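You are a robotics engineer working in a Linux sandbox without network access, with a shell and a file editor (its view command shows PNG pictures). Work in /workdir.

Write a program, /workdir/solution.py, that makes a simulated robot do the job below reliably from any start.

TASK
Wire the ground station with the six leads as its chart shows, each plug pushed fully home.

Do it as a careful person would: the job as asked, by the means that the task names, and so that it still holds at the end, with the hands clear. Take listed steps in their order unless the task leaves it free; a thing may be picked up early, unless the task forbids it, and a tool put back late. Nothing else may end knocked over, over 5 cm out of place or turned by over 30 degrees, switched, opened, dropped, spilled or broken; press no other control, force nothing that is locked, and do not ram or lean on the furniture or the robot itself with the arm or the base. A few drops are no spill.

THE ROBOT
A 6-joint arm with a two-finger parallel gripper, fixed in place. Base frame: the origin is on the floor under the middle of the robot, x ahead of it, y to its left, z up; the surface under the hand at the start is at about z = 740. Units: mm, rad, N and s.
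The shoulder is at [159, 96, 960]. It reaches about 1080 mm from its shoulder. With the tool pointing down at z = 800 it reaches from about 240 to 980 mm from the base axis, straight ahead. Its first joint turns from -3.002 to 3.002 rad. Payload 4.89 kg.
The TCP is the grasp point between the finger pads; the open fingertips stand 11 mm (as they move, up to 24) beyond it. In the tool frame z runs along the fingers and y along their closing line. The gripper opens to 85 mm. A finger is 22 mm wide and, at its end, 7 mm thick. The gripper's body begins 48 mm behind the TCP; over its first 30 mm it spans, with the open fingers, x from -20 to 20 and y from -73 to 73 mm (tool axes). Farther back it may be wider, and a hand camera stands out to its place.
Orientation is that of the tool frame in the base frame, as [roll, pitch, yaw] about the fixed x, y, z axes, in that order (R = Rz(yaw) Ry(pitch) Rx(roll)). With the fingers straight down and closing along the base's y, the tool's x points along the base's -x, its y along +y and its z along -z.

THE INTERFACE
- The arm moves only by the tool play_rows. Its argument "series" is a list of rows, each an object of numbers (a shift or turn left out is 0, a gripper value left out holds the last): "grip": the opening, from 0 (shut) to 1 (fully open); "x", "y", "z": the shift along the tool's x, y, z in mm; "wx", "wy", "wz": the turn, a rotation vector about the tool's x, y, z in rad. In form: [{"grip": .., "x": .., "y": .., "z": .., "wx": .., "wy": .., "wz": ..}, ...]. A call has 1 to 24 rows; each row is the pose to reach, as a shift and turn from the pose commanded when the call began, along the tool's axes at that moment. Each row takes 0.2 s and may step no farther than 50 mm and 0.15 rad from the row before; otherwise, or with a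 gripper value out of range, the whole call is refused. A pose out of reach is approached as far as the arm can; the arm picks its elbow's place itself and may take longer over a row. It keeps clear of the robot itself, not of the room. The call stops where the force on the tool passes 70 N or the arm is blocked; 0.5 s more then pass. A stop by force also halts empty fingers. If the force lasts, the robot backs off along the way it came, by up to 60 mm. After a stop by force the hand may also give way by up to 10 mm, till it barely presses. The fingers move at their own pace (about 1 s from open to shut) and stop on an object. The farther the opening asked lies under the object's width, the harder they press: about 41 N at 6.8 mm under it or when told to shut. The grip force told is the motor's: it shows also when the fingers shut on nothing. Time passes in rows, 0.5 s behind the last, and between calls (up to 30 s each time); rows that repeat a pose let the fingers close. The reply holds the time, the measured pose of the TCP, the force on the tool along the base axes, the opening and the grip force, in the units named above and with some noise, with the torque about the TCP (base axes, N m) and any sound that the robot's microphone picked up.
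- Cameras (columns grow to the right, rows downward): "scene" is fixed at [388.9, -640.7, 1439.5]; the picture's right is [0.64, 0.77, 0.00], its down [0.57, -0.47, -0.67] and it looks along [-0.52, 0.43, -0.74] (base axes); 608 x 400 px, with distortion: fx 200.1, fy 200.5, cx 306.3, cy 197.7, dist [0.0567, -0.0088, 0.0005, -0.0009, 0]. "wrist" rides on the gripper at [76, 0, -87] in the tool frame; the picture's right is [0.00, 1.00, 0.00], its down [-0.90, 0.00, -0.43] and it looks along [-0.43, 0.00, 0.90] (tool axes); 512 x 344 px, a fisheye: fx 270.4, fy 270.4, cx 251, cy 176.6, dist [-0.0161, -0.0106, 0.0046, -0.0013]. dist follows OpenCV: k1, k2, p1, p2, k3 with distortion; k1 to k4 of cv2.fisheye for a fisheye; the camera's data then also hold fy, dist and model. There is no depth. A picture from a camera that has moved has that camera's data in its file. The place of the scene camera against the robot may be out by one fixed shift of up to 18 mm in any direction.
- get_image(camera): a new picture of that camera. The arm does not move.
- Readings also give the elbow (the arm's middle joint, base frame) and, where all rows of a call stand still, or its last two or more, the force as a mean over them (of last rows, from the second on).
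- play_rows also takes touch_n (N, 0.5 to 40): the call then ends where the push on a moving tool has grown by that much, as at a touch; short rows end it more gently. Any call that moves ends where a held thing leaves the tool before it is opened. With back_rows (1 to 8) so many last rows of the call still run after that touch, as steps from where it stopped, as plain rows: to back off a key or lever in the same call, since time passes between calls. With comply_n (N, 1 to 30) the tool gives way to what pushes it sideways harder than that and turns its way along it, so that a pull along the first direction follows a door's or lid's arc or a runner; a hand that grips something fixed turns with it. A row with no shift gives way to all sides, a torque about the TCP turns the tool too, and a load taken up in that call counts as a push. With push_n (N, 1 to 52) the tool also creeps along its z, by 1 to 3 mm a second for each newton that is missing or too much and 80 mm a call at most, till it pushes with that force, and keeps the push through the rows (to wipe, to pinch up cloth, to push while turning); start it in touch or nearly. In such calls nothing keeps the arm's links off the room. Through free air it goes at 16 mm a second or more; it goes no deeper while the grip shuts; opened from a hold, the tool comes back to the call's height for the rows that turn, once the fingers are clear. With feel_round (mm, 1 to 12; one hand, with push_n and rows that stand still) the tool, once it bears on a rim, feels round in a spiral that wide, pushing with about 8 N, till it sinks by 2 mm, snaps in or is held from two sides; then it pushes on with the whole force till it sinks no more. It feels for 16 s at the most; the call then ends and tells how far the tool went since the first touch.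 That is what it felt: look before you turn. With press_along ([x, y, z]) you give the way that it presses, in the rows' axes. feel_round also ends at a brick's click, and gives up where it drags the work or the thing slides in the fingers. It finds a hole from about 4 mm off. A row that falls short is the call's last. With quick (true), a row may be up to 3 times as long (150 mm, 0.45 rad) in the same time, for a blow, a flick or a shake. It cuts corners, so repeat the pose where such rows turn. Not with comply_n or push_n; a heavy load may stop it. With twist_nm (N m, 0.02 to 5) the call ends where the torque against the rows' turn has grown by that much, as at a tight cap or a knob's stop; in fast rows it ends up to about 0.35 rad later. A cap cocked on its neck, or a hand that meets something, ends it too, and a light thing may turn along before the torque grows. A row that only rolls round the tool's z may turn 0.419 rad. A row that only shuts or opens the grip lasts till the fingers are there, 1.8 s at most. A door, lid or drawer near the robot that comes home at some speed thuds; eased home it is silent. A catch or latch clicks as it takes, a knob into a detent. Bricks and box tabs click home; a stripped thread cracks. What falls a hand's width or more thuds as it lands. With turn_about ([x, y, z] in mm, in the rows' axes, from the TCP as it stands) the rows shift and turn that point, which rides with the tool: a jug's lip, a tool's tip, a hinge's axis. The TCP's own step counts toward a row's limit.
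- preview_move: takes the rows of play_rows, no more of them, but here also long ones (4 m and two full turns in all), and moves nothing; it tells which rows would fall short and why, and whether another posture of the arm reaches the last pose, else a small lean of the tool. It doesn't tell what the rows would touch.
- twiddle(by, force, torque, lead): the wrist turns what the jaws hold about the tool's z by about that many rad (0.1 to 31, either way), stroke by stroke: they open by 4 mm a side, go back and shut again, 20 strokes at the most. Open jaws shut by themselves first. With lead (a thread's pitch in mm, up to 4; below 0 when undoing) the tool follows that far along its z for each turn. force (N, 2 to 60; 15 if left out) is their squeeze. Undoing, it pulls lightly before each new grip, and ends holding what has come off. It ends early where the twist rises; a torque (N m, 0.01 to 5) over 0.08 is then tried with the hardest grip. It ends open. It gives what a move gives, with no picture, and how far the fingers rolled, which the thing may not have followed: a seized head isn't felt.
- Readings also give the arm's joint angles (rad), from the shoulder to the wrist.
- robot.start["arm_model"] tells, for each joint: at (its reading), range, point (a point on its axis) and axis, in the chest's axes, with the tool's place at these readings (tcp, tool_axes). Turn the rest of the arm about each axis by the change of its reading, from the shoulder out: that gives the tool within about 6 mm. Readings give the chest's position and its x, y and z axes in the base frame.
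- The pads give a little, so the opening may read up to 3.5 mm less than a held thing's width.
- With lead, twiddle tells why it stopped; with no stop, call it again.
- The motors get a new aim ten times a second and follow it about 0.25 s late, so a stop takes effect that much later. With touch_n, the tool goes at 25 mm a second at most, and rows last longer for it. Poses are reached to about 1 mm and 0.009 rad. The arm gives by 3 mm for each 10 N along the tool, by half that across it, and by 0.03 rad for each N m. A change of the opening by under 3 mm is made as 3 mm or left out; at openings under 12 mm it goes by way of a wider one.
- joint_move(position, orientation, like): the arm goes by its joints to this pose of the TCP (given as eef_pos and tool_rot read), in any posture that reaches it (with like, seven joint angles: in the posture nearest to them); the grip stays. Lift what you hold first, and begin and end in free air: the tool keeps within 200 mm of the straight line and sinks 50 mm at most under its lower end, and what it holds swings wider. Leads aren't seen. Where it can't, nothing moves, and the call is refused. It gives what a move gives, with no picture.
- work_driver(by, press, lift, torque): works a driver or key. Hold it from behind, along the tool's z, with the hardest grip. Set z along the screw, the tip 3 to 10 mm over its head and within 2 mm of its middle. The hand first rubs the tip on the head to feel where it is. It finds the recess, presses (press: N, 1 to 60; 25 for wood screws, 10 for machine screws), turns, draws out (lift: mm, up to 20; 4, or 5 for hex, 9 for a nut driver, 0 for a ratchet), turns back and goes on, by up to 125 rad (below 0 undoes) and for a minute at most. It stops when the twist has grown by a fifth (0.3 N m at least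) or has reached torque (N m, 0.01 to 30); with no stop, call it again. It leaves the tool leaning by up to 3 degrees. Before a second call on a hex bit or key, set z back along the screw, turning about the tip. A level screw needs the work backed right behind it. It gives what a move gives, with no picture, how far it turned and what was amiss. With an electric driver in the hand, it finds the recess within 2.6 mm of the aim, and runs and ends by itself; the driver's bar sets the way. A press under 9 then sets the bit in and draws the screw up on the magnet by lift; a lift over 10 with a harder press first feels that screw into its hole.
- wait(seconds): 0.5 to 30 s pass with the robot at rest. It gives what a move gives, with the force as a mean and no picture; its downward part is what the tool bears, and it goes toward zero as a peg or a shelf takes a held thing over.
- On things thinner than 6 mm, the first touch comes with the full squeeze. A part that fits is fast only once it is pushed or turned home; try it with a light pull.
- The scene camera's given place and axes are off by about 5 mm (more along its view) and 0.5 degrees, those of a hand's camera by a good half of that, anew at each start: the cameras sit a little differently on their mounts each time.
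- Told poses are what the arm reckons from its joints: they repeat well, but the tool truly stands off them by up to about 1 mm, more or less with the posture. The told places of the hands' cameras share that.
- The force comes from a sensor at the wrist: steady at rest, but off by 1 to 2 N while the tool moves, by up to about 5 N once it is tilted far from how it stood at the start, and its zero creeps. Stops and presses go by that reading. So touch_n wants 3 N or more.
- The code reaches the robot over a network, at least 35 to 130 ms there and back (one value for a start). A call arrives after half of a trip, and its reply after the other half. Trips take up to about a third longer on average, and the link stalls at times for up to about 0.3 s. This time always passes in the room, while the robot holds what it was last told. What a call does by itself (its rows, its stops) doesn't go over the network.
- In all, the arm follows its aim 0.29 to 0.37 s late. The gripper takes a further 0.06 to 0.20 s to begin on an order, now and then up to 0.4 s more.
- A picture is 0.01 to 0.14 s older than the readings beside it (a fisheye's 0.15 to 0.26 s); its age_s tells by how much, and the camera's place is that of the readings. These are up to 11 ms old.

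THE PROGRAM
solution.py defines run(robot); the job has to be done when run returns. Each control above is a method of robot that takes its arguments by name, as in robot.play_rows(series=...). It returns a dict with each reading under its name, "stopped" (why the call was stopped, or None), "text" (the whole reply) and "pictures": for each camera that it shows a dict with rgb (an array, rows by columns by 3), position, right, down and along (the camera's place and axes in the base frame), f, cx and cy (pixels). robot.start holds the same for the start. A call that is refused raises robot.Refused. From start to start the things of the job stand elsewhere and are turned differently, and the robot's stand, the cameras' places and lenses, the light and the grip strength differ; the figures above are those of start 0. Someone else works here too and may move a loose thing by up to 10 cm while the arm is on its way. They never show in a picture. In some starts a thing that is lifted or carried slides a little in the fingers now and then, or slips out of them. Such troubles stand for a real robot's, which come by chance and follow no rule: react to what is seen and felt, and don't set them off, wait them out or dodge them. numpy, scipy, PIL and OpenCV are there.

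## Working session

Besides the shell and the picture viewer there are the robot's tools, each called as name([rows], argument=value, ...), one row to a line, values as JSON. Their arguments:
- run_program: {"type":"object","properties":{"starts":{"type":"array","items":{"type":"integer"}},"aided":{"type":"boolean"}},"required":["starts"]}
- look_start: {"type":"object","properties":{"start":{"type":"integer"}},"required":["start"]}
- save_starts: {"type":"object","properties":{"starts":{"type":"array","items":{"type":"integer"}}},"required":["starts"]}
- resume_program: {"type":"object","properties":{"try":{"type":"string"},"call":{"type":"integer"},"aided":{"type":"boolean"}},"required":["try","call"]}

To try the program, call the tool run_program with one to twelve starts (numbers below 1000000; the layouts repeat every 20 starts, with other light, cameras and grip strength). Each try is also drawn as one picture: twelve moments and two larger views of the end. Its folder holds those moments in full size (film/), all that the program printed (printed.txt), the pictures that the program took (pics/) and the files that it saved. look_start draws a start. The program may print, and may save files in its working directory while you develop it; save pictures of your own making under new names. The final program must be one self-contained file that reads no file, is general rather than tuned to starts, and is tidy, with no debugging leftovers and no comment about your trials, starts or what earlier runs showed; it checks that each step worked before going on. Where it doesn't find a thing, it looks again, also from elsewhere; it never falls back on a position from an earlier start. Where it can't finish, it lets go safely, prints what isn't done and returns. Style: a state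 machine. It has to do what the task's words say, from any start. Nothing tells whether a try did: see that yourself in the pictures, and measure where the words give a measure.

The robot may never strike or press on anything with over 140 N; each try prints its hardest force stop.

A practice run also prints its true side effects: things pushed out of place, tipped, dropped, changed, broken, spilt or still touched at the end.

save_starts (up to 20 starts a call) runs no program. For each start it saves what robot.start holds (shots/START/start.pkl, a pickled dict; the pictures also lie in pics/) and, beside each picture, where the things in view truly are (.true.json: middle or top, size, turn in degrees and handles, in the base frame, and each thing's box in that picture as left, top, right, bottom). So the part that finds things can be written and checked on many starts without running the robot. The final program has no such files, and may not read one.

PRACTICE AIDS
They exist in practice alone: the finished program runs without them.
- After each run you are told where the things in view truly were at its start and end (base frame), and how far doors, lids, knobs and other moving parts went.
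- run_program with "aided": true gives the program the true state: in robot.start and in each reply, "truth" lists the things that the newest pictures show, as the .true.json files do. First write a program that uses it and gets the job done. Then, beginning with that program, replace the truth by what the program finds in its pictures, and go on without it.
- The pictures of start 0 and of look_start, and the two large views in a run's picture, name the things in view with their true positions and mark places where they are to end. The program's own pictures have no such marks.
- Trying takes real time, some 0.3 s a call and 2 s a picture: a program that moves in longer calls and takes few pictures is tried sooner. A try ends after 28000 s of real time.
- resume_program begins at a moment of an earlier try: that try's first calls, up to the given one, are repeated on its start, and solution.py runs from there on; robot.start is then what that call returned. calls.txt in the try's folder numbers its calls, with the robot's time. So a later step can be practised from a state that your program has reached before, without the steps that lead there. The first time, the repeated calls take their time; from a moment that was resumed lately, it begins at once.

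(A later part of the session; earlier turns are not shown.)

```bash
cd /workdir && cat src/p5_job.py; cat dev/devtail.py
```

```text
# ---------------------------------------------------------------- the job

TRIES = 14  # for each link
SEAT_FORCE, RIM_FORCE = 20.0, 9.5
HOME = 1.1
PROBES = [(0, 0), (1.5, 0), (-1.5, 0), (3, 0), (-3, 0), (0, 1.5), (0, -1.5), (4.5, 0), (-4.5, 0)]


def pair_cost(a, b):
    """How unlike the two ends of one lead, as it was laid out, these plugs are."""
    gap = (b.pos - a.pos) @ plug_axes(heading_of(a.axis + b.axis))
    return 2 * math.log1p(((abs(gap[1]) - PAIR_GAP) / 10) ** 2 + (gap[0] / 10) ** 2
                          + (norm(a.axis - b.axis) / 0.25) ** 2)


class Job:
    """The state machine: each state is a method that returns the next state, or None at the end."""

    def __init__(self, robot):
        self.robot, self.arm = robot, Arm(robot)
        self.random = np.random.default_rng(0)
        self.plugged = set()
        self.tries = dict.fromkeys(CHART, 0)
        self.searches = self.stops = self.doubts = 0
        self.views, self.before = [], []
        self.held = None
        self.saved = 0  # DEV
        self.arm.variant = 1.2  # DEV

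    def log(self, *a):  # DEV
        print("%.0f" % self.arm.reply["time"], *a, file=open("log.txt", "a"))  # DEV

    def save(self, tag, views, **more):  # DEV
        self.saved += 1  # DEV
        pickle.dump(([{k: x for k, x in v.__dict__.items() if k not in ("colours", "open")} for v in views], set(self.plugged), more), open("v%03d_%s.pkl" % (self.saved, tag), "wb"))  # DEV

    def scene(self):  # DEV
        self.scenes = getattr(self, "scenes", 0) + 1  # DEV
        self.robot.get_image(camera="scene")  # DEV
        return self.scenes  # DEV

    def run(self):
        state = self.locate
        while state:
            try:
                state = state()
            except Blocked as reason:
                self.log("BLOCKED in", state.__name__, str(reason)[:60], self.arm.pose[0].round(), self.arm.force.round(), self.arm.opening, "scene", self.scene())  # DEV
                state = self.back_off

    # ---- finding things

    def locate(self):
        """Find the station from above, first where the scene camera suggests, then all round."""
        arm = self.arm
        arm.use_frame(np.zeros(3), np.eye(3))
        bearing = heading_of(self.robot.start["eef_pos"])
        scene = View(self.robot.start["pictures"]["scene"], arm.frame)
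        score, modem, heading = find_station(scene, toward(bearing) * 550)
        places = [modem - toward(heading + math.pi / 2) * 260] if score > 0.4 else []
        places += [toward(bearing + change) * 750 for change in (0, 0.5, -0.5, 1.0, -1.0)]
        for place in places[self.searches:]:
            self.searches += 1
            side = heading_of(place)
            over = toward(side) * np.clip(norm(place[:2]) - 20, 560, 700) + UP * (TABLE_Z + 410)
            if arm.go([(over, tool_frame(side, -0.15))], FULL_OPENING):
                score, modem, heading = find_station(arm.view(), place)
                if score > 0.5:
                    arm.use_frame(*station_frame(modem, heading))
                    return self.calibrate
        return self.finish

    def calibrate(self):
        """Look at the sockets from many sides, to fix both the station and the camera's mount."""
        pictures = []
        for y, tilts, roll, distance in CALIBRATION:
            poses = (look_pose(np.array([0, y, SOCKET_Z]), tool_frame(0, tilt) @ turn(UP * roll), distance)
                     for tilt in tilts)
            if any(self.arm.go([pose], 0) for pose in poses):
                pictures.append(self.arm.picture())
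        result = calibrate(pictures, self.arm.frame) if len(pictures) > 2 else None
        if result is None:
            return self.locate
        frame, self.arm.mount = result
        self.arm.use_frame(*frame)
        self.log("calib", len(pictures), "base", self.arm.kin.points[0].round())  # DEV
        return self.survey

    def survey(self):
        """Look over the table from end to end; after a look in vain, from other places."""
        arm = self.arm
        shift = self.random.uniform((-70, -55), (30, 55)) * (self.doubts > 0)
        self.views = []
        for i in range(7)[::1 if arm.pose[0][1] > -300 else -1]:
            x, tilt = ((-100, 0.06), (-140, -0.3))[i % 2]
            target = np.r_[shift + (x, 30 - 110 * i), 0]
            poses = (look_pose(target, tool_frame(0, tilt + more), 385) for more in (0, 0.15, -0.15, 0.35))
            if any(arm.go(arm.overhead(pose), FULL_OPENING) for pose in poses):
                self.views.append(arm.view())
        self.save("survey", self.views)  # DEV
        self.log("survey", self.saved, "n", len(self.views), "scene", self.scene())  # DEV
        return self.inspect

    def inspect(self):
        """See whether the plugs that were put in are still home."""
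        report = []  # DEV
        for name in SOCKETS:
            if name in self.plugged:
                outline = Outline(self.views, SOCKETS[name][1], seat_of(name))
                if outline.views:
                    plug = outline.fit(seat_of(name), plug_axes(math.pi, math.pi / 2), np.eye(6)[2:3])
                    report.append("%.1f/%.2f" % (plug.pos[2] - seat_of(name)[2], plug.match))  # DEV
        self.log("  seats", *report)  # DEV
        return self.choose

    def loose(self, kind):
        return [plug for plug in find_plugs(self.views, kind)
                if all(norm(plug.pos - seat_of(name)) > 16 for name in self.plugged)]

    def free_end(self, plugs, anchor):
        """Which of the plugs belongs to the lead whose other end is in that socket."""
        def cost(plug):
            stayed = any(norm(plug.pos - old.pos) < 8 and plug.axis @ old.axis > 0.95 for old in self.before)
            paired = min([pair_cost(plug, other) for other in plugs if other is not plug] + [6])
            return (10 * stayed + 6 - paired + 25 * max(0, 0.8 - plug.match)
                    + 4 * (plug.pos[2] > 30) + max(0, norm(plug.pos - socket_at(anchor)) - 230) / 15)
        self.log("  ends", [(p, round(cost(p), 1)) for p in sorted(plugs, key=cost)[:3]])  # DEV
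        return [plug for plug in sorted(plugs, key=cost)[:1] if cost(plug) < 9]

    def choose(self):
        """Pick the next socket and a plug for it: a lead that is half in comes first."""
        todo = [link for link in CHART if not self.plugged >= set(link) and self.tries[link] < TRIES]
        if not todo:
            return self.finish
        link = max(todo, key=lambda link: len(self.plugged & set(link)))
        self.tries[link] += 1
        self.socket, self.other = link[::-1] if link[0] in self.plugged else link
        anchored = self.other in self.plugged
        kind = SOCKETS[self.socket][1]
        everything = {k: self.loose(k) for k in PAINT}
        plugs = everything[kind]
        if anchored:
            ends = self.free_end(plugs, self.other)
        else:
            count = sum(SOCKETS[name][1] == kind and name not in self.plugged for name in SOCKETS)
            self.before = plugs[:count]
            ends = sorted(self.before, key=lambda p: norm(p.pos - socket_at(self.socket))
                          + 2000 * max(0, 0.78 - p.match))[:3]
        self.planner = Planner(self.arm, self.plugged, self.views, sum(everything.values(), []))

        def chance():
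            return self.random.uniform(0, min(self.doubts, 3) * 1.5)
        plans = [(plan.cost + i, end, plan) for i, end in enumerate(ends)
                 if (plan := self.planner.direct(end, self.socket, self.other, anchored, chance))]
        if ends and not plans:
            plan = self.planner.restage(ends[0], socket_at(self.other) if anchored else None, chance)
            plans = [(0, ends[0], plan)] * bool(plan)
        self.doubts += 1
        if not plans:
            self.log("NO PLAN", self.socket, ends, plugs)  # DEV
            return self.survey
        _, self.plug, self.plan = min(plans, key=lambda p: p[0])
        self.log("->", self.socket, self.plug, "spot", self.plan.spot, "held", self.plan.grasp.held, "w", self.plan.grasp.width, "cost %.1f" % self.plan.cost, "q6 %.2f" % self.arm.kin.solve(*self.plan.grasp.pose)[5], "lean", self.plan.lean, [c[0].round().tolist() for c in self.plan.corners[2:3]])  # DEV
        return self.approach

    # ---- taking a plug

    def approach(self):
        """Look at the plug from close by and follow it if it lies a little off."""
        arm, plug, grasp = self.arm, self.plug, self.plan.grasp
        look = approach_of(grasp.pose)[0]
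        if not arm.go(arm.overhead(look), grasp.width + PICK_GAP):
            self.log("NO WAY")  # DEV
            return self.survey
        views = [arm.view()]
        for side in (40, -40):
            pose = shifted(look, look[1][:, 1] * side + UP * 10)
            if self.planner.hand_fits([pose], grasp.width + PICK_GAP) and arm.go([pose]):
                views.append(arm.view())
                break
        self.save("near", views, plug=plug.__dict__)  # DEV
        outline = Outline(views, plug.kind, plug.pos)
        now = outline.fit(plug.pos, plug.rot, np.eye(6)[[0, 1, 5]]) if outline.views else plug
        if now.match < 0.65 or norm(now.pos - plug.pos) > 5 or now.axis @ plug.axis < 0.97:
            self.log("MOVED", self.saved, now)  # DEV
            return self.survey
        outline = Outline(views + self.views, plug.kind, now.pos)
        now = settle(outline, outline.fit(now.pos, now.rot))
        self.log("  near", self.saved, outline.views, now, (now.pos - plug.pos).round(1))  # DEV
        change = turn(swing(plug.axis, now.axis))
        grasp.pose = (now.pos + change @ (grasp.pose[0] - plug.pos), change @ grasp.pose[1])
        self.plug = now
        return self.grip

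    def grip(self):
        """Lower the fingers round the plug and shut them; the opening tells whether they have it alone."""
        arm, grasp = self.arm, self.plan.grasp
        look, over, pose = approach_of(grasp.pose)
        arm.move(between(arm.aim, look, 25) + between(look, over, 20))
        stopped = arm.play(between(arm.aim, pose, 4) + [pose] * 2, touch_n=6)
        self.log("  down", bool(stopped), arm.force.round(1), (arm.pose[0] - pose[0]).round(1), turn_vector(arm.pose[1] @ pose[1].T).round(3))  # DEV
        if norm(arm.pose[0] - pose[0]) > 5:
            self.log("SHORT")  # DEV
            return self.let_go
        arm.aim = shifted(arm.pose, UP * bool(stopped))
        for rise in (0, 2.5):
            arm.move([shifted(arm.aim, UP * rise)], grasp.width + PICK_GAP, rest=0) if rise else None
            arm.move([arm.aim], 0, rest=1)
            self.log("  shut", arm.opening, arm.force.round(1), (arm.pose[0] - pose[0]).round(1))  # DEV
            if abs(arm.opening - grasp.width) < 1.5:
                pos, rot = arm.pose
                self.held = Plug(self.plug.kind, (self.plug.pos - pos) @ rot * (1, 0, 1), grasp.held.rot)
                return self.carry
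        self.save("miss", [arm.view()])  # DEV
        self.log("MISS", self.saved)  # DEV
        return self.let_go

    def held_now(self):
        pos, rot = self.arm.pose
        return Plug(self.held.kind, pos + rot @ self.held.pos, rot @ self.held.rot)

    def check_hold(self):
        """Measure how far the plug has slid along itself in the fingers. Tells whether it still sits well."""
        view, plug, grasp = self.arm.view(), self.held_now(), self.plan.grasp
        self.save("held", [view], held=self.held.__dict__, name=self.socket)  # DEV
        rot = plug.rot @ turn(X * (grasp.width < WIDTH[plug.kind]) * math.pi / 2)
        now = Outline([view], plug.kind, plug.pos, True).fit(plug.pos, rot, np.array([np.r_[plug.axis, 0, 0, 0]]))
        self.log("   held", self.saved, self.arm.opening, "slide %.1f" % ((now.pos - plug.pos) @ plug.axis), "m%.2f" % now.match)  # DEV
        if now.match < 0.3 or abs(self.arm.opening - grasp.width) > 1.5:
            return False
        self.held.pos = (now.pos - self.arm.pose[0]) @ self.arm.pose[1]
        return -4 < (self.held.pos - grasp.held.pos) @ self.held.axis < 7

    def carry(self):
        arm, plan = self.arm, self.plan
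        arm.move(between(arm.aim, shifted(arm.aim, UP * LIFT), 9), rest=1)
        if plan.spot is not None:
            corners = self.planner.way_to_spot(self.held, plan.grasp.pose, plan.spot)[1:]
        elif self.check_hold():
            corners = plan.corners[1:-2] + self.planner.way_to_socket(self.held, self.socket, plan.lean)
        else:
            self.log("SLID")  # DEV
            return self.put_down
        if not arm.go(corners, step=25):
            self.log("NO CARRY")  # DEV
            return self.put_down
        self.log("  carried", arm.opening, arm.force.round(1), "scene", self.scene())  # DEV
        if plan.spot is not None:
            return self.let_go
        return self.insert if self.check_hold() else self.put_down

    # ---- plugging in

    def height(self):
        """How far the held plug stands above its seat."""
        return self.held_now().pos[2] - seat_of(self.socket)[2]

    def press(self, start):
        """Push down from that pose in steps, giving way sideways. Tells whether the plug snapped in."""
        arm = self.arm
        arm.move(between(arm.aim, start, 6), rest=1)
        rest, give, snapped = arm.force, np.zeros(3), False
        profile = []  # DEV
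        for _ in range(16):
            arm.play([shifted(arm.aim, give - UP * 2.5)] * 2)
            force, entered = arm.force - rest, self.height() < 7.3
            snapped |= "snap" in str(arm.reply.get("heard"))
            profile.append("%.1f/%.0f%s" % (self.height(), force[2], "S" if arm.reply.get("heard") else ""))  # DEV
            if force[2] > (SEAT_FORCE if snapped else SEAT_FORCE + 4 if entered else RIM_FORCE):
                break
            give = np.clip(force * 0.25, -0.8, 0.8) * (entered, entered, 0)
        self.log("  push", *profile, (arm.pose[0] - start[0])[:2].round(1), force[:2].round(1))  # DEV
        return snapped

    def sweep(self, way):
        """Wipe a cord off the socket with the pin of the held plug."""
        poses = [shifted(over_socket(self.held, self.socket, self.plan.lean, height), X * way * x)
                 for x, height in ((-12, 12), (-12, 0.8), (9, 0.5), (32, -0.5), (32, 14), (0, 14))]
        for pose in poses:
            stopped = self.arm.play(between(self.arm.aim, pose, 4) + [pose], touch_n=4)
            self.log("  sweep", (self.arm.pose[0] - pose[0]).round(1), self.arm.force.round(1), stopped and stopped[:20])  # DEV

    def insert(self):
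        """Push the plug home. Where it meets the rim, try all round; where a cord is in the way, wipe it off."""
        arm, lean = self.arm, self.plan.lean
        probes, sweeps = list(PROBES), [-1, 1, -1]
        while probes:
            offset = plug_axes(lean) @ (*probes[0], 0)
            snapped = self.press(shifted(over_socket(self.held, self.socket, lean, 3), offset))
            height = self.height()
            entered = height < 7.3
            if snapped and height < HOME:
                self.plugged.add(self.socket)
                self.held, self.doubts = None, 0
                return self.release
            self.log("RIM" if not entered else "SHORT" if snapped else "NO SNAP", "%.1f" % height)  # DEV
            arm.play(between(arm.aim, arm.pose, 5))
            clear = shifted(arm.aim, UP * (PIN[self.held.kind] + 4 - height))
            if entered:  # DEV
                for k in range(1, 9):  # DEV
                    arm.play([shifted(arm.aim, UP * 2.5)] * 2)  # DEV
                    self.log("   pull %.1f %.1f" % (self.height(), arm.force[2]), arm.reply.get("heard"))  # DEV
                    if self.height() > PIN[self.held.kind] + 1: break  # DEV
            arm.play(between(arm.aim, clear, 3) + [clear])
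            if entered and not self.check_hold():
                break
            if sweeps and (height < 4 or height > PIN[self.held.kind] + 2.3):
                self.sweep(sweeps.pop(0))
            else:
                probes.pop(0)
        arm.move(between(arm.aim, self.planner.way_to_socket(self.held, self.socket, lean)[0], 10))
        return self.put_down

    def release(self):
        arm = self.arm
        arm.play(between(arm.aim, arm.pose, 5) + [arm.pose])
        arm.move([arm.aim], self.plan.grasp.width + RELEASE_GAP, rest=1)
        self.log("  open", arm.force.round(1))  # DEV
        first, second = withdrawal(arm.aim)
        arm.move(between(arm.aim, first, 10) + between(first, second, 15))
        self.log("  away", arm.force.round(1))  # DEV
        return self.survey

    # ---- recovering

    def put_down(self):
        """Lay the held plug on the table."""
        arm = self.arm
        for spot in self.planner.spots(self.held_now(), socket_at(self.other) if self.other in self.plugged else None)[:30]:
            corners = self.planner.way_to_spot(self.held, arm.pose, spot)
            if self.planner.hand_fits(corners[1:], 30) and arm.go(corners, step=25):
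                break
        return self.let_go

    def let_go(self):
        arm = self.arm
        self.held = None
        arm.move([arm.aim], self.plan.grasp.width + PICK_GAP, rest=1)
        arm.move(between(arm.aim, shifted(arm.aim, UP * 40 - arm.aim[1][:, 2] * 30), 15), rest=0)
        return self.survey

    def back_off(self):
        """After a stop: go on with a plug that is still held, or else draw the hand back."""
        arm = self.arm
        self.stops += 1
        if self.stops > 12:
            return self.finish
        if self.held is not None and arm.opening > 5:
            return self.put_down
        self.held = None
        arm.play([arm.aim] * 2, max(arm.opening, 30))
        arm.play(between(arm.aim, shifted(arm.aim, UP * 30 - arm.aim[1][:, 2] * 30), 15))
        return self.survey if arm.mount.any() else self.locate

    def finish(self):
        missing = [name for name in SOCKETS if name not in self.plugged]
        print("Not plugged in: " + ", ".join(missing) if missing else "All six leads are plugged in.")
        return None


def run(robot):
    Job(robot).run()


class Counting:
    def __init__(self, robot, n=0):
        self.__dict__.update(_robot=robot, n=n, start=robot.start, Refused=robot.Refused)

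    def __getattr__(self, name):
        f = getattr(self._robot, name)
        def call(**k):
            self.__dict__["n"] += 1
            return f(**k)
        return call


class DevJob(Job):
    def checkpoint(self):
        d = {k: v for k, v in self.__dict__.items() if k not in ("robot", "arm", "views", "planner", "locate")}
        a = {k: v for k, v in self.arm.__dict__.items() if k not in ("robot", "reply", "kin", "truth")}
        import copyreg
        def plain(o):
            if isinstance(o, (Plug, Grasp, Plan)): return (type(o).__name__, {k: plain(v) for k, v in o.__dict__.items()}, "obj")
            if isinstance(o, list): return [plain(x) for x in o]
            if isinstance(o, dict): return {k: plain(v) for k, v in o.items()}
            return o
        start = {k: v for k, v in self.robot.start.items() if k not in ("pictures", "truth")}
        pickle.dump((plain(d), a, start), open("c%04d.pkl" % self.robot.n, "wb"))
        self.log("[call %d]" % self.robot.n)

    def survey(self):
        self.checkpoint()
        if self.doubts >= DEV_DOUBTS:
            self.log("ABORT")
            return self.finish
        return Job.survey(self)

    def restore(self, path):
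        d, a, start = pickle.load(open(path, "rb"))
        def full(o):
            if isinstance(o, tuple) and len(o) == 3 and isinstance(o[2], str) and o[2] == "obj":
                return globals()[o[0]](**{k: full(v) for k, v in o[1].items()})
            if isinstance(o, list): return [full(x) for x in o]
            if isinstance(o, dict): return {k: full(v) for k, v in o.items()}
            return o
        self.__dict__.update(full(d))
        self.arm.__dict__.update(a)
        self.arm.kin = Kinematics(start, self.arm.frame)
        self.arm.read(self.arm.reply)
        self.robot.__dict__.update(start=start, n=int(path[-8:-4]))
        self.doubts = min(self.doubts, 1)
        self.locate = self.survey


def run(robot):
    if RESUME:
        import types
        reply = robot.start
        robot = Counting(robot)
        robot.__dict__["start"] = dict(pickle.load(open(RESUME, "rb"))[2], **{k: v for k, v in reply.items() if k != "arm_model"})
        job = DevJob(robot)
        job.restore(RESUME)
    else:
        job = DevJob(Counting(robot))
    job.run()
```

```bash
cd /workdir && cat dev/t19.py; cat dev/lib.py; cat dev/short.sh; cat dev/hv.py; ls runs | tail -20; ls dev; du -sh runs
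```

```text
exec(open('/workdir/dev/lib.py').read())
D=pickle.load(open('dev/held.pkl','rb')); R_=[]
def edges(v,h,w):
    pos,rot=v.hand[0]; c=pos+rot@h.pos; R=rot@h.rot; k=h.kind
    face=c+R[:,2]*np.sign(R[:,2]@(v.pos-c))*((WIDTH[k]+THICKNESS[k]-w)/2-0.7)
    s=np.arange(-32,32.01,.25)
    strip=v.sample(v.rgb.astype(np.float32),grid(face,R[:,0],R[:,1],s,np.linspace(-1.5,1.5,7))).mean(1)
    L=np.log(strip+10); ch=L@{RED:(1,-.5,-.5),YELLOW:(.5,.5,-1),BLUE:(-1,0,1)}[k]
    fr=-ndimage.gaussian_filter1d(ch,3,order=1)*4; re=-ndimage.gaussian_filter1d(L.mean(1),3,order=1)*4
    n=int(25.0/.25); tot=np.sqrt(fr[n:].clip(0))+np.sqrt(re[:-n].clip(0)); i=tot.argmax()
    a=i+n-6+fr[i+n-6:i+n+7].argmax(); b=i-6+re[i-6:i+7].argmax()
    return s[i]+12.5,s[a]-13,s[b]+13,fr[a],re[b]
for run,n,k,w,true,out in sorted(D,key=lambda d:d[2]):
    r=[]
    for vd,hd in out:
        v=mkview(vd); h=Plug(**hd); pos,rot=v.hand[0]; A=rot@h.rot; c=pos+rot@h.pos
        now=Outline([v],k,c,True).fit(c,A@turn(X*(w<10)*math.pi/2),np.array([np.r_[A[:,0],0,0,0]]))
        e=edges(v,h,w); r+= [(now.pos-c)@A[:,0]-true,*(np.array(e[:3])-true),e[3]*10,e[4]*10]
    R_.append((k,r))
    if max(abs(r[7]),abs(r[2]))>1.3: print(run,n,k,'%.1f'%true,np.array(r))
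for k in PAINT:
    A=np.array([r for kk,r in R_ if kk==k]); print(k,len(A),'\n mean',A.mean(0),'\n std ',A.std(0),'\n min ',A.min(0))
import glob,pickle,sys,time,json,os
exec(''.join(open(f).read() for f in sorted(glob.glob('/workdir/src/p*.py'))))
np.set_printoptions(precision=1,suppress=True,linewidth=200)
def mkview(d):
    v=View.__new__(View); v.__dict__.update(d); v.fisheye=True; v.colours=None; return v
def load(p): return [mkview(d) for d in pickle.load(open(p,'rb'))]
def draw(v,plugs,scale=1):
    im=cv2.resize(np.ascontiguousarray(v.rgb[...,::-1]),None,fx=scale,fy=scale,interpolation=cv2.INTER_CUBIC)
    for p in plugs:
        h=np.array([BODY,WIDTH[p.kind],THICKNESS[p.kind]])/2
        C=np.array(list(itertools.product((-1,1),repeat=3)))*h@p.rot.T+p.pos
        f=lambda P:((v.project(P)+0.5)*scale-0.5).round().astype(np.int32)
        cv2.polylines(im,[cv2.convexHull(f(C))],True,(0,0,0) if p.kind!=BLUE else (255,255,255),1)
        cv2.line(im,f(p.along(13)).tolist(),f(p.along(13+PIN[p.kind])).tolist(),(0,255,0),1)
    return im
def truth(v):
    T=v.truth['things'] if isinstance(v.truth,dict) else v.truth; out=[]
    for t in T:
        if 'plug' in t['name']:
            k=t['name'].split()[0]; c=(np.array(t['centre'])-v.frame[0])@v.frame[1]; h=math.radians(t['yaw']-90)-heading_of(v.frame[1][:,0])
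            out.append((k,c,wrap(h),t.get('tilt')))
    return out
class FakeRobot:
    class Refused(Exception): pass
    def __init__(s,start): s.start=pickle.load(open(f'/workdir/shots/{start%20}/start.pkl','rb'))
    def preview_move(s,series): return {'text':'every row is in reach'}
def loadv(p):
    d,plugged,more=pickle.load(open(p,'rb')); return [mkview(x) for x in d],plugged,more
#!/bin/bash
# short.sh run : only the notable lines
grep -E -- '->|RIM|MISS|SHORT|MOVED|NO |BLOCKED|ABORT|PULL|LOST|SLID|REP' $1/log.txt | sed -E 's/ spot None//; s/ held [pvd]\([^)]*t(-?[0-9]+) [^)]*\)/ t\1/; s/(lean -?[0-9]\.?[0-9]?)[0-9]*/\1/; s/ \[\[.*//' | cut -c1-${2:-150}
# hv.py run n... : crops of in-hand/near views with the expected plug drawn
exec(open('/workdir/dev/lib.py').read())
ims=[]; S=float(os.environ.get('S',2)); W=int(os.environ.get('W',80))
for a in sys.argv[1:]:
    if not a[0].isdigit(): run=a; continue
    n,_,ks=a.partition(':'); f=glob.glob(f'{run}/v{int(n):03d}_*.pkl')[0]; V,pl,more=loadv(f)
    for k in ks or '0':
        v=V[int(k)]; pos,rot=v.hand[0]
        if 'held' in more: h=Plug(**more['held']); P=[Plug(h.kind,pos+rot@h.pos,rot@h.rot)]
        elif 'plug' in more: P=[Plug(**more['plug'])]
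        else: P=[]
        c=v.project(P[0].along(5) if P else pos+rot[:,2]*20) if not os.environ.get('AT') else v.project(np.array(eval(os.environ['AT']),float))
        im=draw(v,[] if os.environ.get('N') else P,S); im=cv2.copyMakeBorder(im,*[int(W*S)]*4,cv2.BORDER_CONSTANT)
        x,y=(c*S).astype(int).clip(0,(int(512*S),int(344*S))); im=im[y:y+int(2*W*S),x:x+int(2*W*S)].copy()
        cv2.putText(im,f'{run[-2:]} {n}:{k} {f.split("_")[-1][:-4]}',(3,14),0,0.45,(0,255,255),1); ims.append(im)
c=int(os.environ.get('C',4))
while len(ims)%c: ims.append(ims[0]*0)
cv2.imwrite('view/a.png',np.vstack([np.hstack(ims[i:i+c]) for i in range(0,len(ims),c)]))
017_start15
017_start20
017_start23
017_start36
017_start8
017_start9
018_start23
018_start9
019_start20
019_start23
019_start36
019_start9
020_start20
021_start20
021_start23
021_start36
021_start9
022_start9
023_start9
024_start9
base.py
build.sh
devtail.py
e1.py
e2.py
e3.py
e4.py
e5.py
e6.py
e7.py
e8.py
exp.py
frames.pkl
held.pkl
hv.py
kin.py
lib.py
mont.py
pairs.py
sc.py
short.sh
station.py
sv.py
t1.py
t10.py
t11.py
t12.py
t13.py
t14.py
t15.py
t16.py
t17.py
t18.py
t19.py
t2.py
t3.py
t4.py
t5.py
t6.py
t7.py
t8.py
t9.py
x1.py
2.3G	runs
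```

View /workdir/start0/pics/000_scene.png

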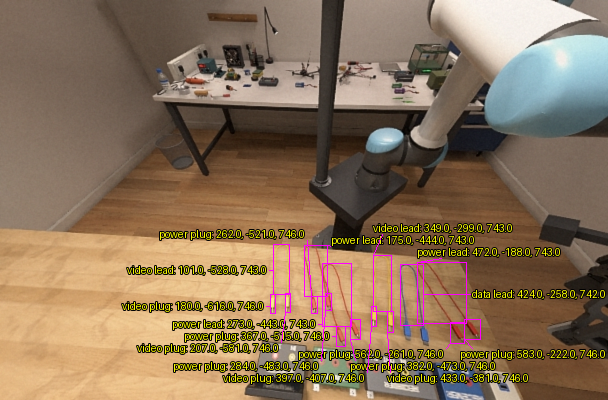

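```bash
cd /workdir && python3 dev/t19.py; cat runs/021_start9/log.txt | cut -c1-200 | head -150
```

```text
9_start23 4 data -1.8 [ 1.4  1.8  1.3  3.3  3.9 -0.2 -0.3  0.6  0.6  0.8  3.7  3.4]
1_start20 4 data -0.2 [ 1.6  1.9  1.4  3.7  2.9 -0.5 -0.2  0.7  0.4  1.2  3.7  2.6]
1_start23 4 data -1.5 [ 1.6  2.   1.5  3.2  3.8  0.  -0.   1.2  1.   1.5  3.8  2.3]
21_start9 33 power 2.1 [-1.7 -0.8 -1.3  1.2  3.6 -0.3 -0.4 -0.3 -0.6 -0.1  3.1  4.9]
21_start9 86 power 3.6 [-2.3 -2.6 -2.3 -3.3  3.8  3.2 -1.5 -1.1 -1.3 -0.8  3.5  4. ]
1_start20 79 video 1.8 [-0.6 -1.1 -1.3 -0.8  4.3  1.6 -0.8 -0.3 -0.8  0.4  4.3  4. ]
power 23 
 mean [-0.5  0.2 -0.3  1.4  3.5 -0.  -0.4 -0.1 -0.3  0.3  3.8  4.7] 
 std  [0.8 1.  0.9 1.8 0.3 0.7 0.6 0.5 0.5 0.6 0.3 0.5] 
 min  [-2.3 -2.6 -2.3 -3.3  3.  -0.6 -1.7 -1.1 -1.3 -0.8  3.1  3.9]
video 11 
 mean [ 0.1  0.6  0.1  1.3  3.5  0.2 -0.6  0.  -0.4  0.4  4.7  4.2] 
 std  [0.7 0.8 0.7 1.6 0.5 0.7 0.4 0.4 0.4 0.5 0.5 0.4] 
 min  [-1.  -1.1 -1.3 -0.8  2.3 -0.6 -1.3 -0.7 -0.9 -0.4  4.2  3.5]
data 12 
 mean [ 0.4  0.6  0.2  1.1  3.5  0.5 -0.5  0.3  0.   0.7  3.7  3.2] 
 std  [0.8 1.1 0.9 2.  0.6 0.7 0.5 0.6 0.7 0.5 0.2 0.6] 
 min  [-1.2 -1.1 -1.2 -1.3  1.9 -0.5 -1.4 -0.7 -1.6 -0.2  3.3  2.3]
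27 calib 6 base [-639. -355.  220.]
27 [call 21]
52 survey 1 n 7 scene 1
52   seats
52 -> MODEM USB d(-126.2 -82.5 4.0 h19 t-0 r0 m0.87) spot None held d(-3.3 0.0 26.1 h0 t-36 r0 m0.00) w 16.0 cost 1.0 q6 2.98 lean 0 [[-180.0, -50.0, 390.0]]
75   near 2 2 d(-126.7 -82.6 6.6 h18 t-5 r1 m0.98) [-0.5 -0.   2.6]
80   down False [-1.1 -0.3  0.9] [ 0.4 -0.1  0.2] [ 0.002 -0.002  0.   ]
81   shut 15.9 [-1.   0.   0.9] [ 0.4 -0.1  0.2]
83   lifted 15.9 [-0.4 -0.3 -0.9]
83    lifted 3 slide 0.4 m0.89
96   carried 15.9 [-2.3  0.7  0.2] scene 2
96    hover 4 slide 0.9 m0.51
106   push 1.7/0.1 -0.4/2.7 -0.7/7.4 -0.8/11.3 -1.2/16.4 -1.5/20.0 -1.8/23.9 [-1.3  1.4] [-4.   2.8]
106 RIM 5
116   push 1.9/-0.2 -1.2/0.4 -1.3/4.1 -1.5/10.4 -1.6/14.6 -1.7/18.2 -1.8/23.2 [ 0.2 -0.1] [-5.2 -2.2]
116 RIM 6
128   push 1.9/0.3 -1.1/-0.5 -1.6/3.5 -1.5/8.0 -1.7/11.6 -2.0/16.8 -2.5/20.2 -3.3/22.9 [-0.2  0.2] [-4.3 -0.3]
128 RIM 7
140   push 2.3/0.2 -0.6/-0.2 -2.8/-0.2 -3.1/5.6 -3.2/9.7 -3.3/13.6 -3.4/18.7 -3.6/22.9 [-0.7  0.2] [-4.2 -3.1]
140 RIM 8
155   push 1.2/0.0 -0.7/0.1 -3.1/2.3 -4.4/4.5 -5.3/7.3 -6.7/9.1 -7.1/13.0 -8.0/16.8 -12.0/13.9S -12.1/18.2 -12.3/21.9 [0.6 0.2] [-0.8 -1.7]
158   open [-1.8 -0.   0.2]
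161   away [-2.5  0.4  0.1]
161 [call 123]
179 survey 9 n 7 scene 3
179   seats -3.4/0.77
179   ends [(d(-130.6 -128.8 12.2 h-147 t10 r88 m0.82), 0.0)]
179 -> RECORDER USB d(-130.6 -128.8 12.2 h-147 t10 r88 m0.82) spot None held d(-1.1 0.0 22.2 h0 t-41 r0 m0.00) w 8.0 cost 1.1 q6 -0.28 lean 1.5707963267948966 [[-55.0, -189.0, 108.0]]
194   near 10 2 d(-130.9 -128.7 12.1 h-147 t7 r86 m0.96) [-0.3  0.  -0.1]
199   down False [ 0.6 -1.   0.1] [0.1 0.2 0.6] [ 0.001  0.003 -0.002]
201   shut 9.2 [ 0.3 -0.9 -0.2] [-0.   0.3  0.6]
202   lifted 9.2 [ 0.1 -1.3 -0.7]
202    lifted 11 slide 1.3 m0.39
210   carried 9.2 [ 1.4 -1.4 -0. ] scene 4
210    hover 12 slide 5.5 m0.28
219   push 1.3/-0.3 -1.2/0.1 -3.6/0.4 -4.2/6.5 -4.4/11.4 -4.7/19.4 -4.9/24.4 [ 1.3 -1.4] [-5.2  0.6]
219 RIM 13
230   push 1.3/0.7 -0.8/0.6 -3.7/0.5 -4.1/4.9 -4.2/10.8 -4.6/18.9 -4.7/23.9 [-0.2 -1.4] [-5.3 -0.5]
230 RIM 14
243   push 1.2/0.4 -0.7/0.6 -3.4/1.7 -4.9/4.5 -6.1/6.9 -7.7/10.9 -8.6/14.0 -10.2/16.0 -10.5/23.7 [ 0.7 -1.4] [-3.8  2. ]
243 RIM 15
254   push 1.9/0.2 -1.1/0.4 -3.3/1.1 -4.1/5.8 -4.2/11.2 -4.4/18.9 -4.6/24.0 [-0.3 -1.3] [-5.3  2. ]
254 RIM 16
266   push 2.3/0.9 -0.7/1.0 -2.7/1.0 -4.5/3.5 -5.7/6.6 -7.6/9.4 -8.3/14.1 -10.2/15.9 -10.5/22.7 [ 0.6 -0.3] [-0.7  4.1]
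266 RIM 17
277   push 1.5/-0.4 -0.6/-0.2 -2.8/0.2 -3.3/7.3 -3.3/13.4 -3.4/18.9 -3.5/26.7 [-0.1 -2.1] [-5.7  2.1]
277 RIM 18
288   push 2.0/0.4 -0.8/0.3 -2.9/1.2 -4.4/3.6 -4.6/11.7 -4.8/16.7 -4.9/22.2 [-0. -1.] [-4.1  1.4]
288 RIM 19
298   push 1.8/0.6 -0.4/0.6 -3.3/0.4 -3.9/4.3 -4.1/11.2 -4.2/16.5 -4.3/24.4 [ 0.6 -1.1] [-4.   1.8]
298 RIM 20
312   push 1.9/0.5 -0.9/1.2 -3.0/0.7 -4.3/5.4 -5.6/8.3 -7.1/10.4 -8.2/15.0 -9.2/18.4 -10.5/23.4 [0.7 1. ] [-2.6  5.1]
312 RIM 21
326 [call 265]
343 survey 22 n 7 scene 5
343   seats -3.6/0.79
343   ends [(d(-137.9 -113.2 4.0 h-134 t-0 r0 m0.84), 0.0)]
343 -> RECORDER USB d(-137.9 -113.2 4.0 h-134 t-0 r0 m0.84) spot None held d(-3.3 -0.0 26.1 h-0 t-36 r-0 m0.00) w 16.0 cost 1.4 q6 -0.44 lean 0 [[-78.0, -172.0, 107.0]]
355   near 23 2 d(-138.2 -113.5 4.0 h-134 t-0 r0 m0.93) [-0.3 -0.3  0. ]
359   down False [-0.5 -0.8  0.1] [ 0.2 -0.4  0.2] [ 0.    -0.002 -0.004]
361   shut 15.9 [-0.5 -0.8  0.3] [ 0.2 -0.4  0.3]
363   lifted 15.9 [-0.3 -1.1 -0.5]
363    lifted 24 slide 0.8 m0.87
369   carried 15.9 [-3.   0.7  0.1] scene 6
369    hover 25 slide -0.3 m0.64
383   push 1.6/0.3 -1.5/0.1 -3.3/1.3 -4.7/4.5 -5.3/7.5 -6.7/10.3 -7.6/14.2 -8.5/18.3 -12.0/15.2S -12.1/19.0 -12.3/22.8 [-0.   0.4] [-1.8  0.2]
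386   open [-2.4 -0.9  0.9]
389   away [-2.4 -0.2  0. ]
389 [call 319]
408 survey 26 n 7 scene 7
408   seats -4.4/0.79 -5.3/0.60
408 -> MONITOR 12V p(-136.3 -445.8 6.0 h-2 t-0 r0 m0.81) spot None held p(-2.2 0.0 24.4 h0 t-36 r0 m0.00) w 12.0 cost 0.0 q6 2.66 lean 0 [[-180.0, -608.0, 390.0]]
429   near 27 2 p(-135.5 -445.3 6.0 h-3 t-0 r0 m0.88) [0.8 0.5 0. ]
433   down False [-0.9 -0.1  1.1] [ 0.3 -0.2 -0.2] [ 0.001 -0.002  0.001]
435   shut 12.6 [-1.1  0.1  1.6] [ 0.3 -0.2 -0.2]
437   lifted 11.8 [-1.3  0.4 -0.7]
437    lifted 28 slide 13.2 m0.76
457   carried 11.8 [-7.   1.5 10. ] scene 8
457    hover 29 slide 13.4 m0.76
458 BLOCKED in insert the arm fell short [ -21. -518.   91.] [-4.  1. 32.] 11.8 scene 9
464 BLOCKED in put_down the arm fell short [ -82. -533.   93.] [-2.  0.  1.] 11.8 scene 10
471 [call 375]
492 survey 30 n 7 scene 11
492   seats -4.4/0.79 -4.9/0.60
492 -> MONITOR 12V p(-109.4 -321.5 6.0 h10 t-0 r0 m0.81) spot None held p(-2.2 -0.0 24.4 h-0 t-36 r-0 m0.00) w 12.0 cost 0.4 q6 2.71 lean 0 [[-180.0, -428.0, 390.0]]
514   near 31 2 p(-108.9 -320.8 6.0 h10 t-0 r0 m0.90) [0.5 0.7 0. ]
519   down False [-0.9 -1.   0.4] [ 0.1 -0.1 -0.2] [-0.    -0.002  0.004]
521   shut 11.8 [-0.9 -1.1  0.5] [ 0.1 -0.1 -0.2]
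523   lifted 11.8 [-2.  -0.1 -0.1]
523    lifted 32 slide 0.4 m0.71
543   carried 11.8 [-2.9 -0.3  0.9] scene 12
543    hover 33 slide 1.7 m0.87
553   push 1.8/2.1 0.5/4.4 0.0/8.0 -1.7/10.2 -2.8/14.0 -6.7/10.8S -6.9/17.1 -6.9/21.9 [0.8 0.8] [4.  0.9]
556   open [-1.7 -1.1  1.1]
559   away [-2.  -0.1 -0.2]
559 [call 434]
578 survey 34 n 7 scene 13
578   seats -3.6/0.82 -5.2/0.60 -1.6/0.79
578   ends [(p(-123.9 -406.5 10.3 h165 t22 r-0 m0.82), 0.0), (p(25.6 -503.5 96.3 h-116 t-3 r-43 m0.62), 4.4), (p(-151.3 -578.2 6.0 h-110 t-0 r0 m0.76), 10.9)]
578 -> POWER 12V p(-123.9 -406.5 10.3 h165 t22 r-0 m0.82) spot None held p(-1.6 -0.0 23.6 h0 t-36 r0 m0.00) w 12.0 cost 0.0 q6 -0.08 lean 0 [[-75.0, -404.0, 104.0]]
592   near 35 2 p(-124.0 -406.1 11.2 h165 t22 r2 m0.94) [-0.1  0.4  0.8]
596   down False [-0.  -0.9  0.8] [ 0.3 -0.4 -0.1] [ 0.001 -0.003 -0.004]
598   shut 11.8 [ 0.1 -0.8  1. ] [ 0.3 -0.4 -0.1]
600   lifted 11.8 [ 0.4 -1.3 -0.8]
600    lifted 36 slide -0.0 m0.85
606   carried 11.8 [-2.2 -0.7 -0.1] scene 14
606    hover 37 slide -0.5 m0.84
617   push 1.5/-0.1 -0.3/3.0 -1.3/5.6 -3.3/8.0 -3.7/10.6 -4.7/14.6 -9.3/12.2S -9.4/17.4 -9.4/22.1 [0.1 0.5] [0.3 0.8]
620   open [-2.1 -0.9  1.6]
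623   away [-2.1  0.   0.8]
623 [call 487]
642 survey 38 n 7 scene 15
642   seats -3.9/0.81 -5.0/0.63 1.4/0.70 -1.7/0.81
642 -> POWER 5V p(-116.3 -544.9 6.0 h54 t-0 r0 m0.76) spot None held p(-3.8 0.0 26.7 h-0 t-36 r-0 m0.00) w 12.0 cost 2.0 q6 1.27 lean 0 [[-180.0, -380.0, 390.0]]
661   near 39 2 p(-115.4 -542.5 6.0 h54 t-0 r0 m0.87) [0.9 2.3 0. ]
666   down False [-0.2 -0.7  1.7] [-0.5 -0.5 -0.1] [0.002 0.    0.001]
668   shut 11.8 [ 0.  -0.5  1.7] [-0.6 -0.5 -0.1]
669   lifted 11.8 [-0.3 -1.8 -0.1]
669    lifted 40 slide -0.6 m0.61
686   carried 11.8 [-2.  -0.9  0.1] scene 16
686    hover 41 slide 0.5 m0.81
698   push 1.7/2.5 0.6/4.8 -1.0/6.9 -2.3/8.2 -3.3/12.7 -7.9/9.2S -8.1/13.6 -8.2/18.5 -8.3/25.1 [0.4 0.4] [-0.6  1.6]
701   open [-3.  -0.8  1. ]
704   away [-2.2 -0.4  0.3]
704 [call 545]
724 survey 42 n 7 scene 17
724   seats -3.6/0.79 -4.9/0.61 0.3/0.69 1.2/0.71 -1.3/0.81
724   ends [(p(-148.3 -419.7 6.0 h-130 t-0 r0 m0.75), 1.1), (p(-77.3 -19.0 6.0 h19 t-0 r0 m0.81), 24.7), (p(-91.5 22.8 6.0 h20 t-0 r0 m0.84), 27.7)]
724 -> RECORDER 5V p(-148.3 -419.7 6.0 h-130 t-0 r0 m0.75) spot None held p(-2.2 0.0 24.4 h-0 t-36 r0 m0.00) w 12.0 cost 0.0 q6 -0.91 lean 0 [[-76.0, -276.0, 104.0]]
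739   near 43 2 p(-148.5 -420.6 6.0 h-130 t-0 r0 m0.80) [-0.2 -0.8  0. ]
744   down False [ 0.2 -1.8 -0.3] [-0.3 -0.2 -0.1] [ 0.    -0.002 -0.001]
746   shut 11.8 [ 0.2 -1.8 -0.1] [-0.3 -0.2 -0.1]
747   lifted 11.8 [-0.7 -1.3 -1. ]
747    lifted 44 slide 0.0 m0.69
754   carried 11.8 [-2.8 -1.   0.2] scene 18
754    hover 45 slide -0.8 m0.76
766   push 1.4/-0.8 -0.6/-0.5 -1.7/5.0 -2.5/7.9 -4.3/10.1 -5.0/13.8 -5.9/18.5 -7.3/20.7 -7.8/24.4 [0.5 0.4] [-0.6  3.9]
766 RIM 46
779   push 1.4/-0.0 -0.6/2.3 -1.9/5.2 -3.7/7.1 -4.4/11.5 -5.2/15.3 -8.5/13.5S -9.2/18.8 -9.6/22.2 [-0.6  0.5] [-3.6  1.3]
781   open [-2.4  0.7  3.6]
784   away [-2.9 -0.7  0.3]
784 [call 611]
804 survey 47 n 7 scene 19
804   seats -3.5/0.80 -5.3/0.60 -0.1/0.71 -0.4/0.70 2.2/0.65 -1.5/0.81
804 -> RECORDER IN v(-118.6 -212.7 6.0 h16 t-0 r0 m0.85) spot None held v(-2.2 0.0 24.4 h0 t-36 r0 m0.00) w 12.0 cost 0.0 q6 2.83 lean 0 [[-180.0, -218.0, 390.0]]
824   near 48 2 v(-118.4 -212.1 8.5 h16 t-4 r-11 m0.97) [0.2 0.6 2.5]
829   down False [-1.6 -0.6  0.5] [-0.4  0.   0.3] [ 0.002  0.002 -0.006]
831   shut 11.8 [-1.7 -0.6  0.6] [-0.4  0.   0.3]
833   lifted 11.8 [-1.6 -1.  -0.2]
833    lifted 49 slide 0.2 m0.83
```

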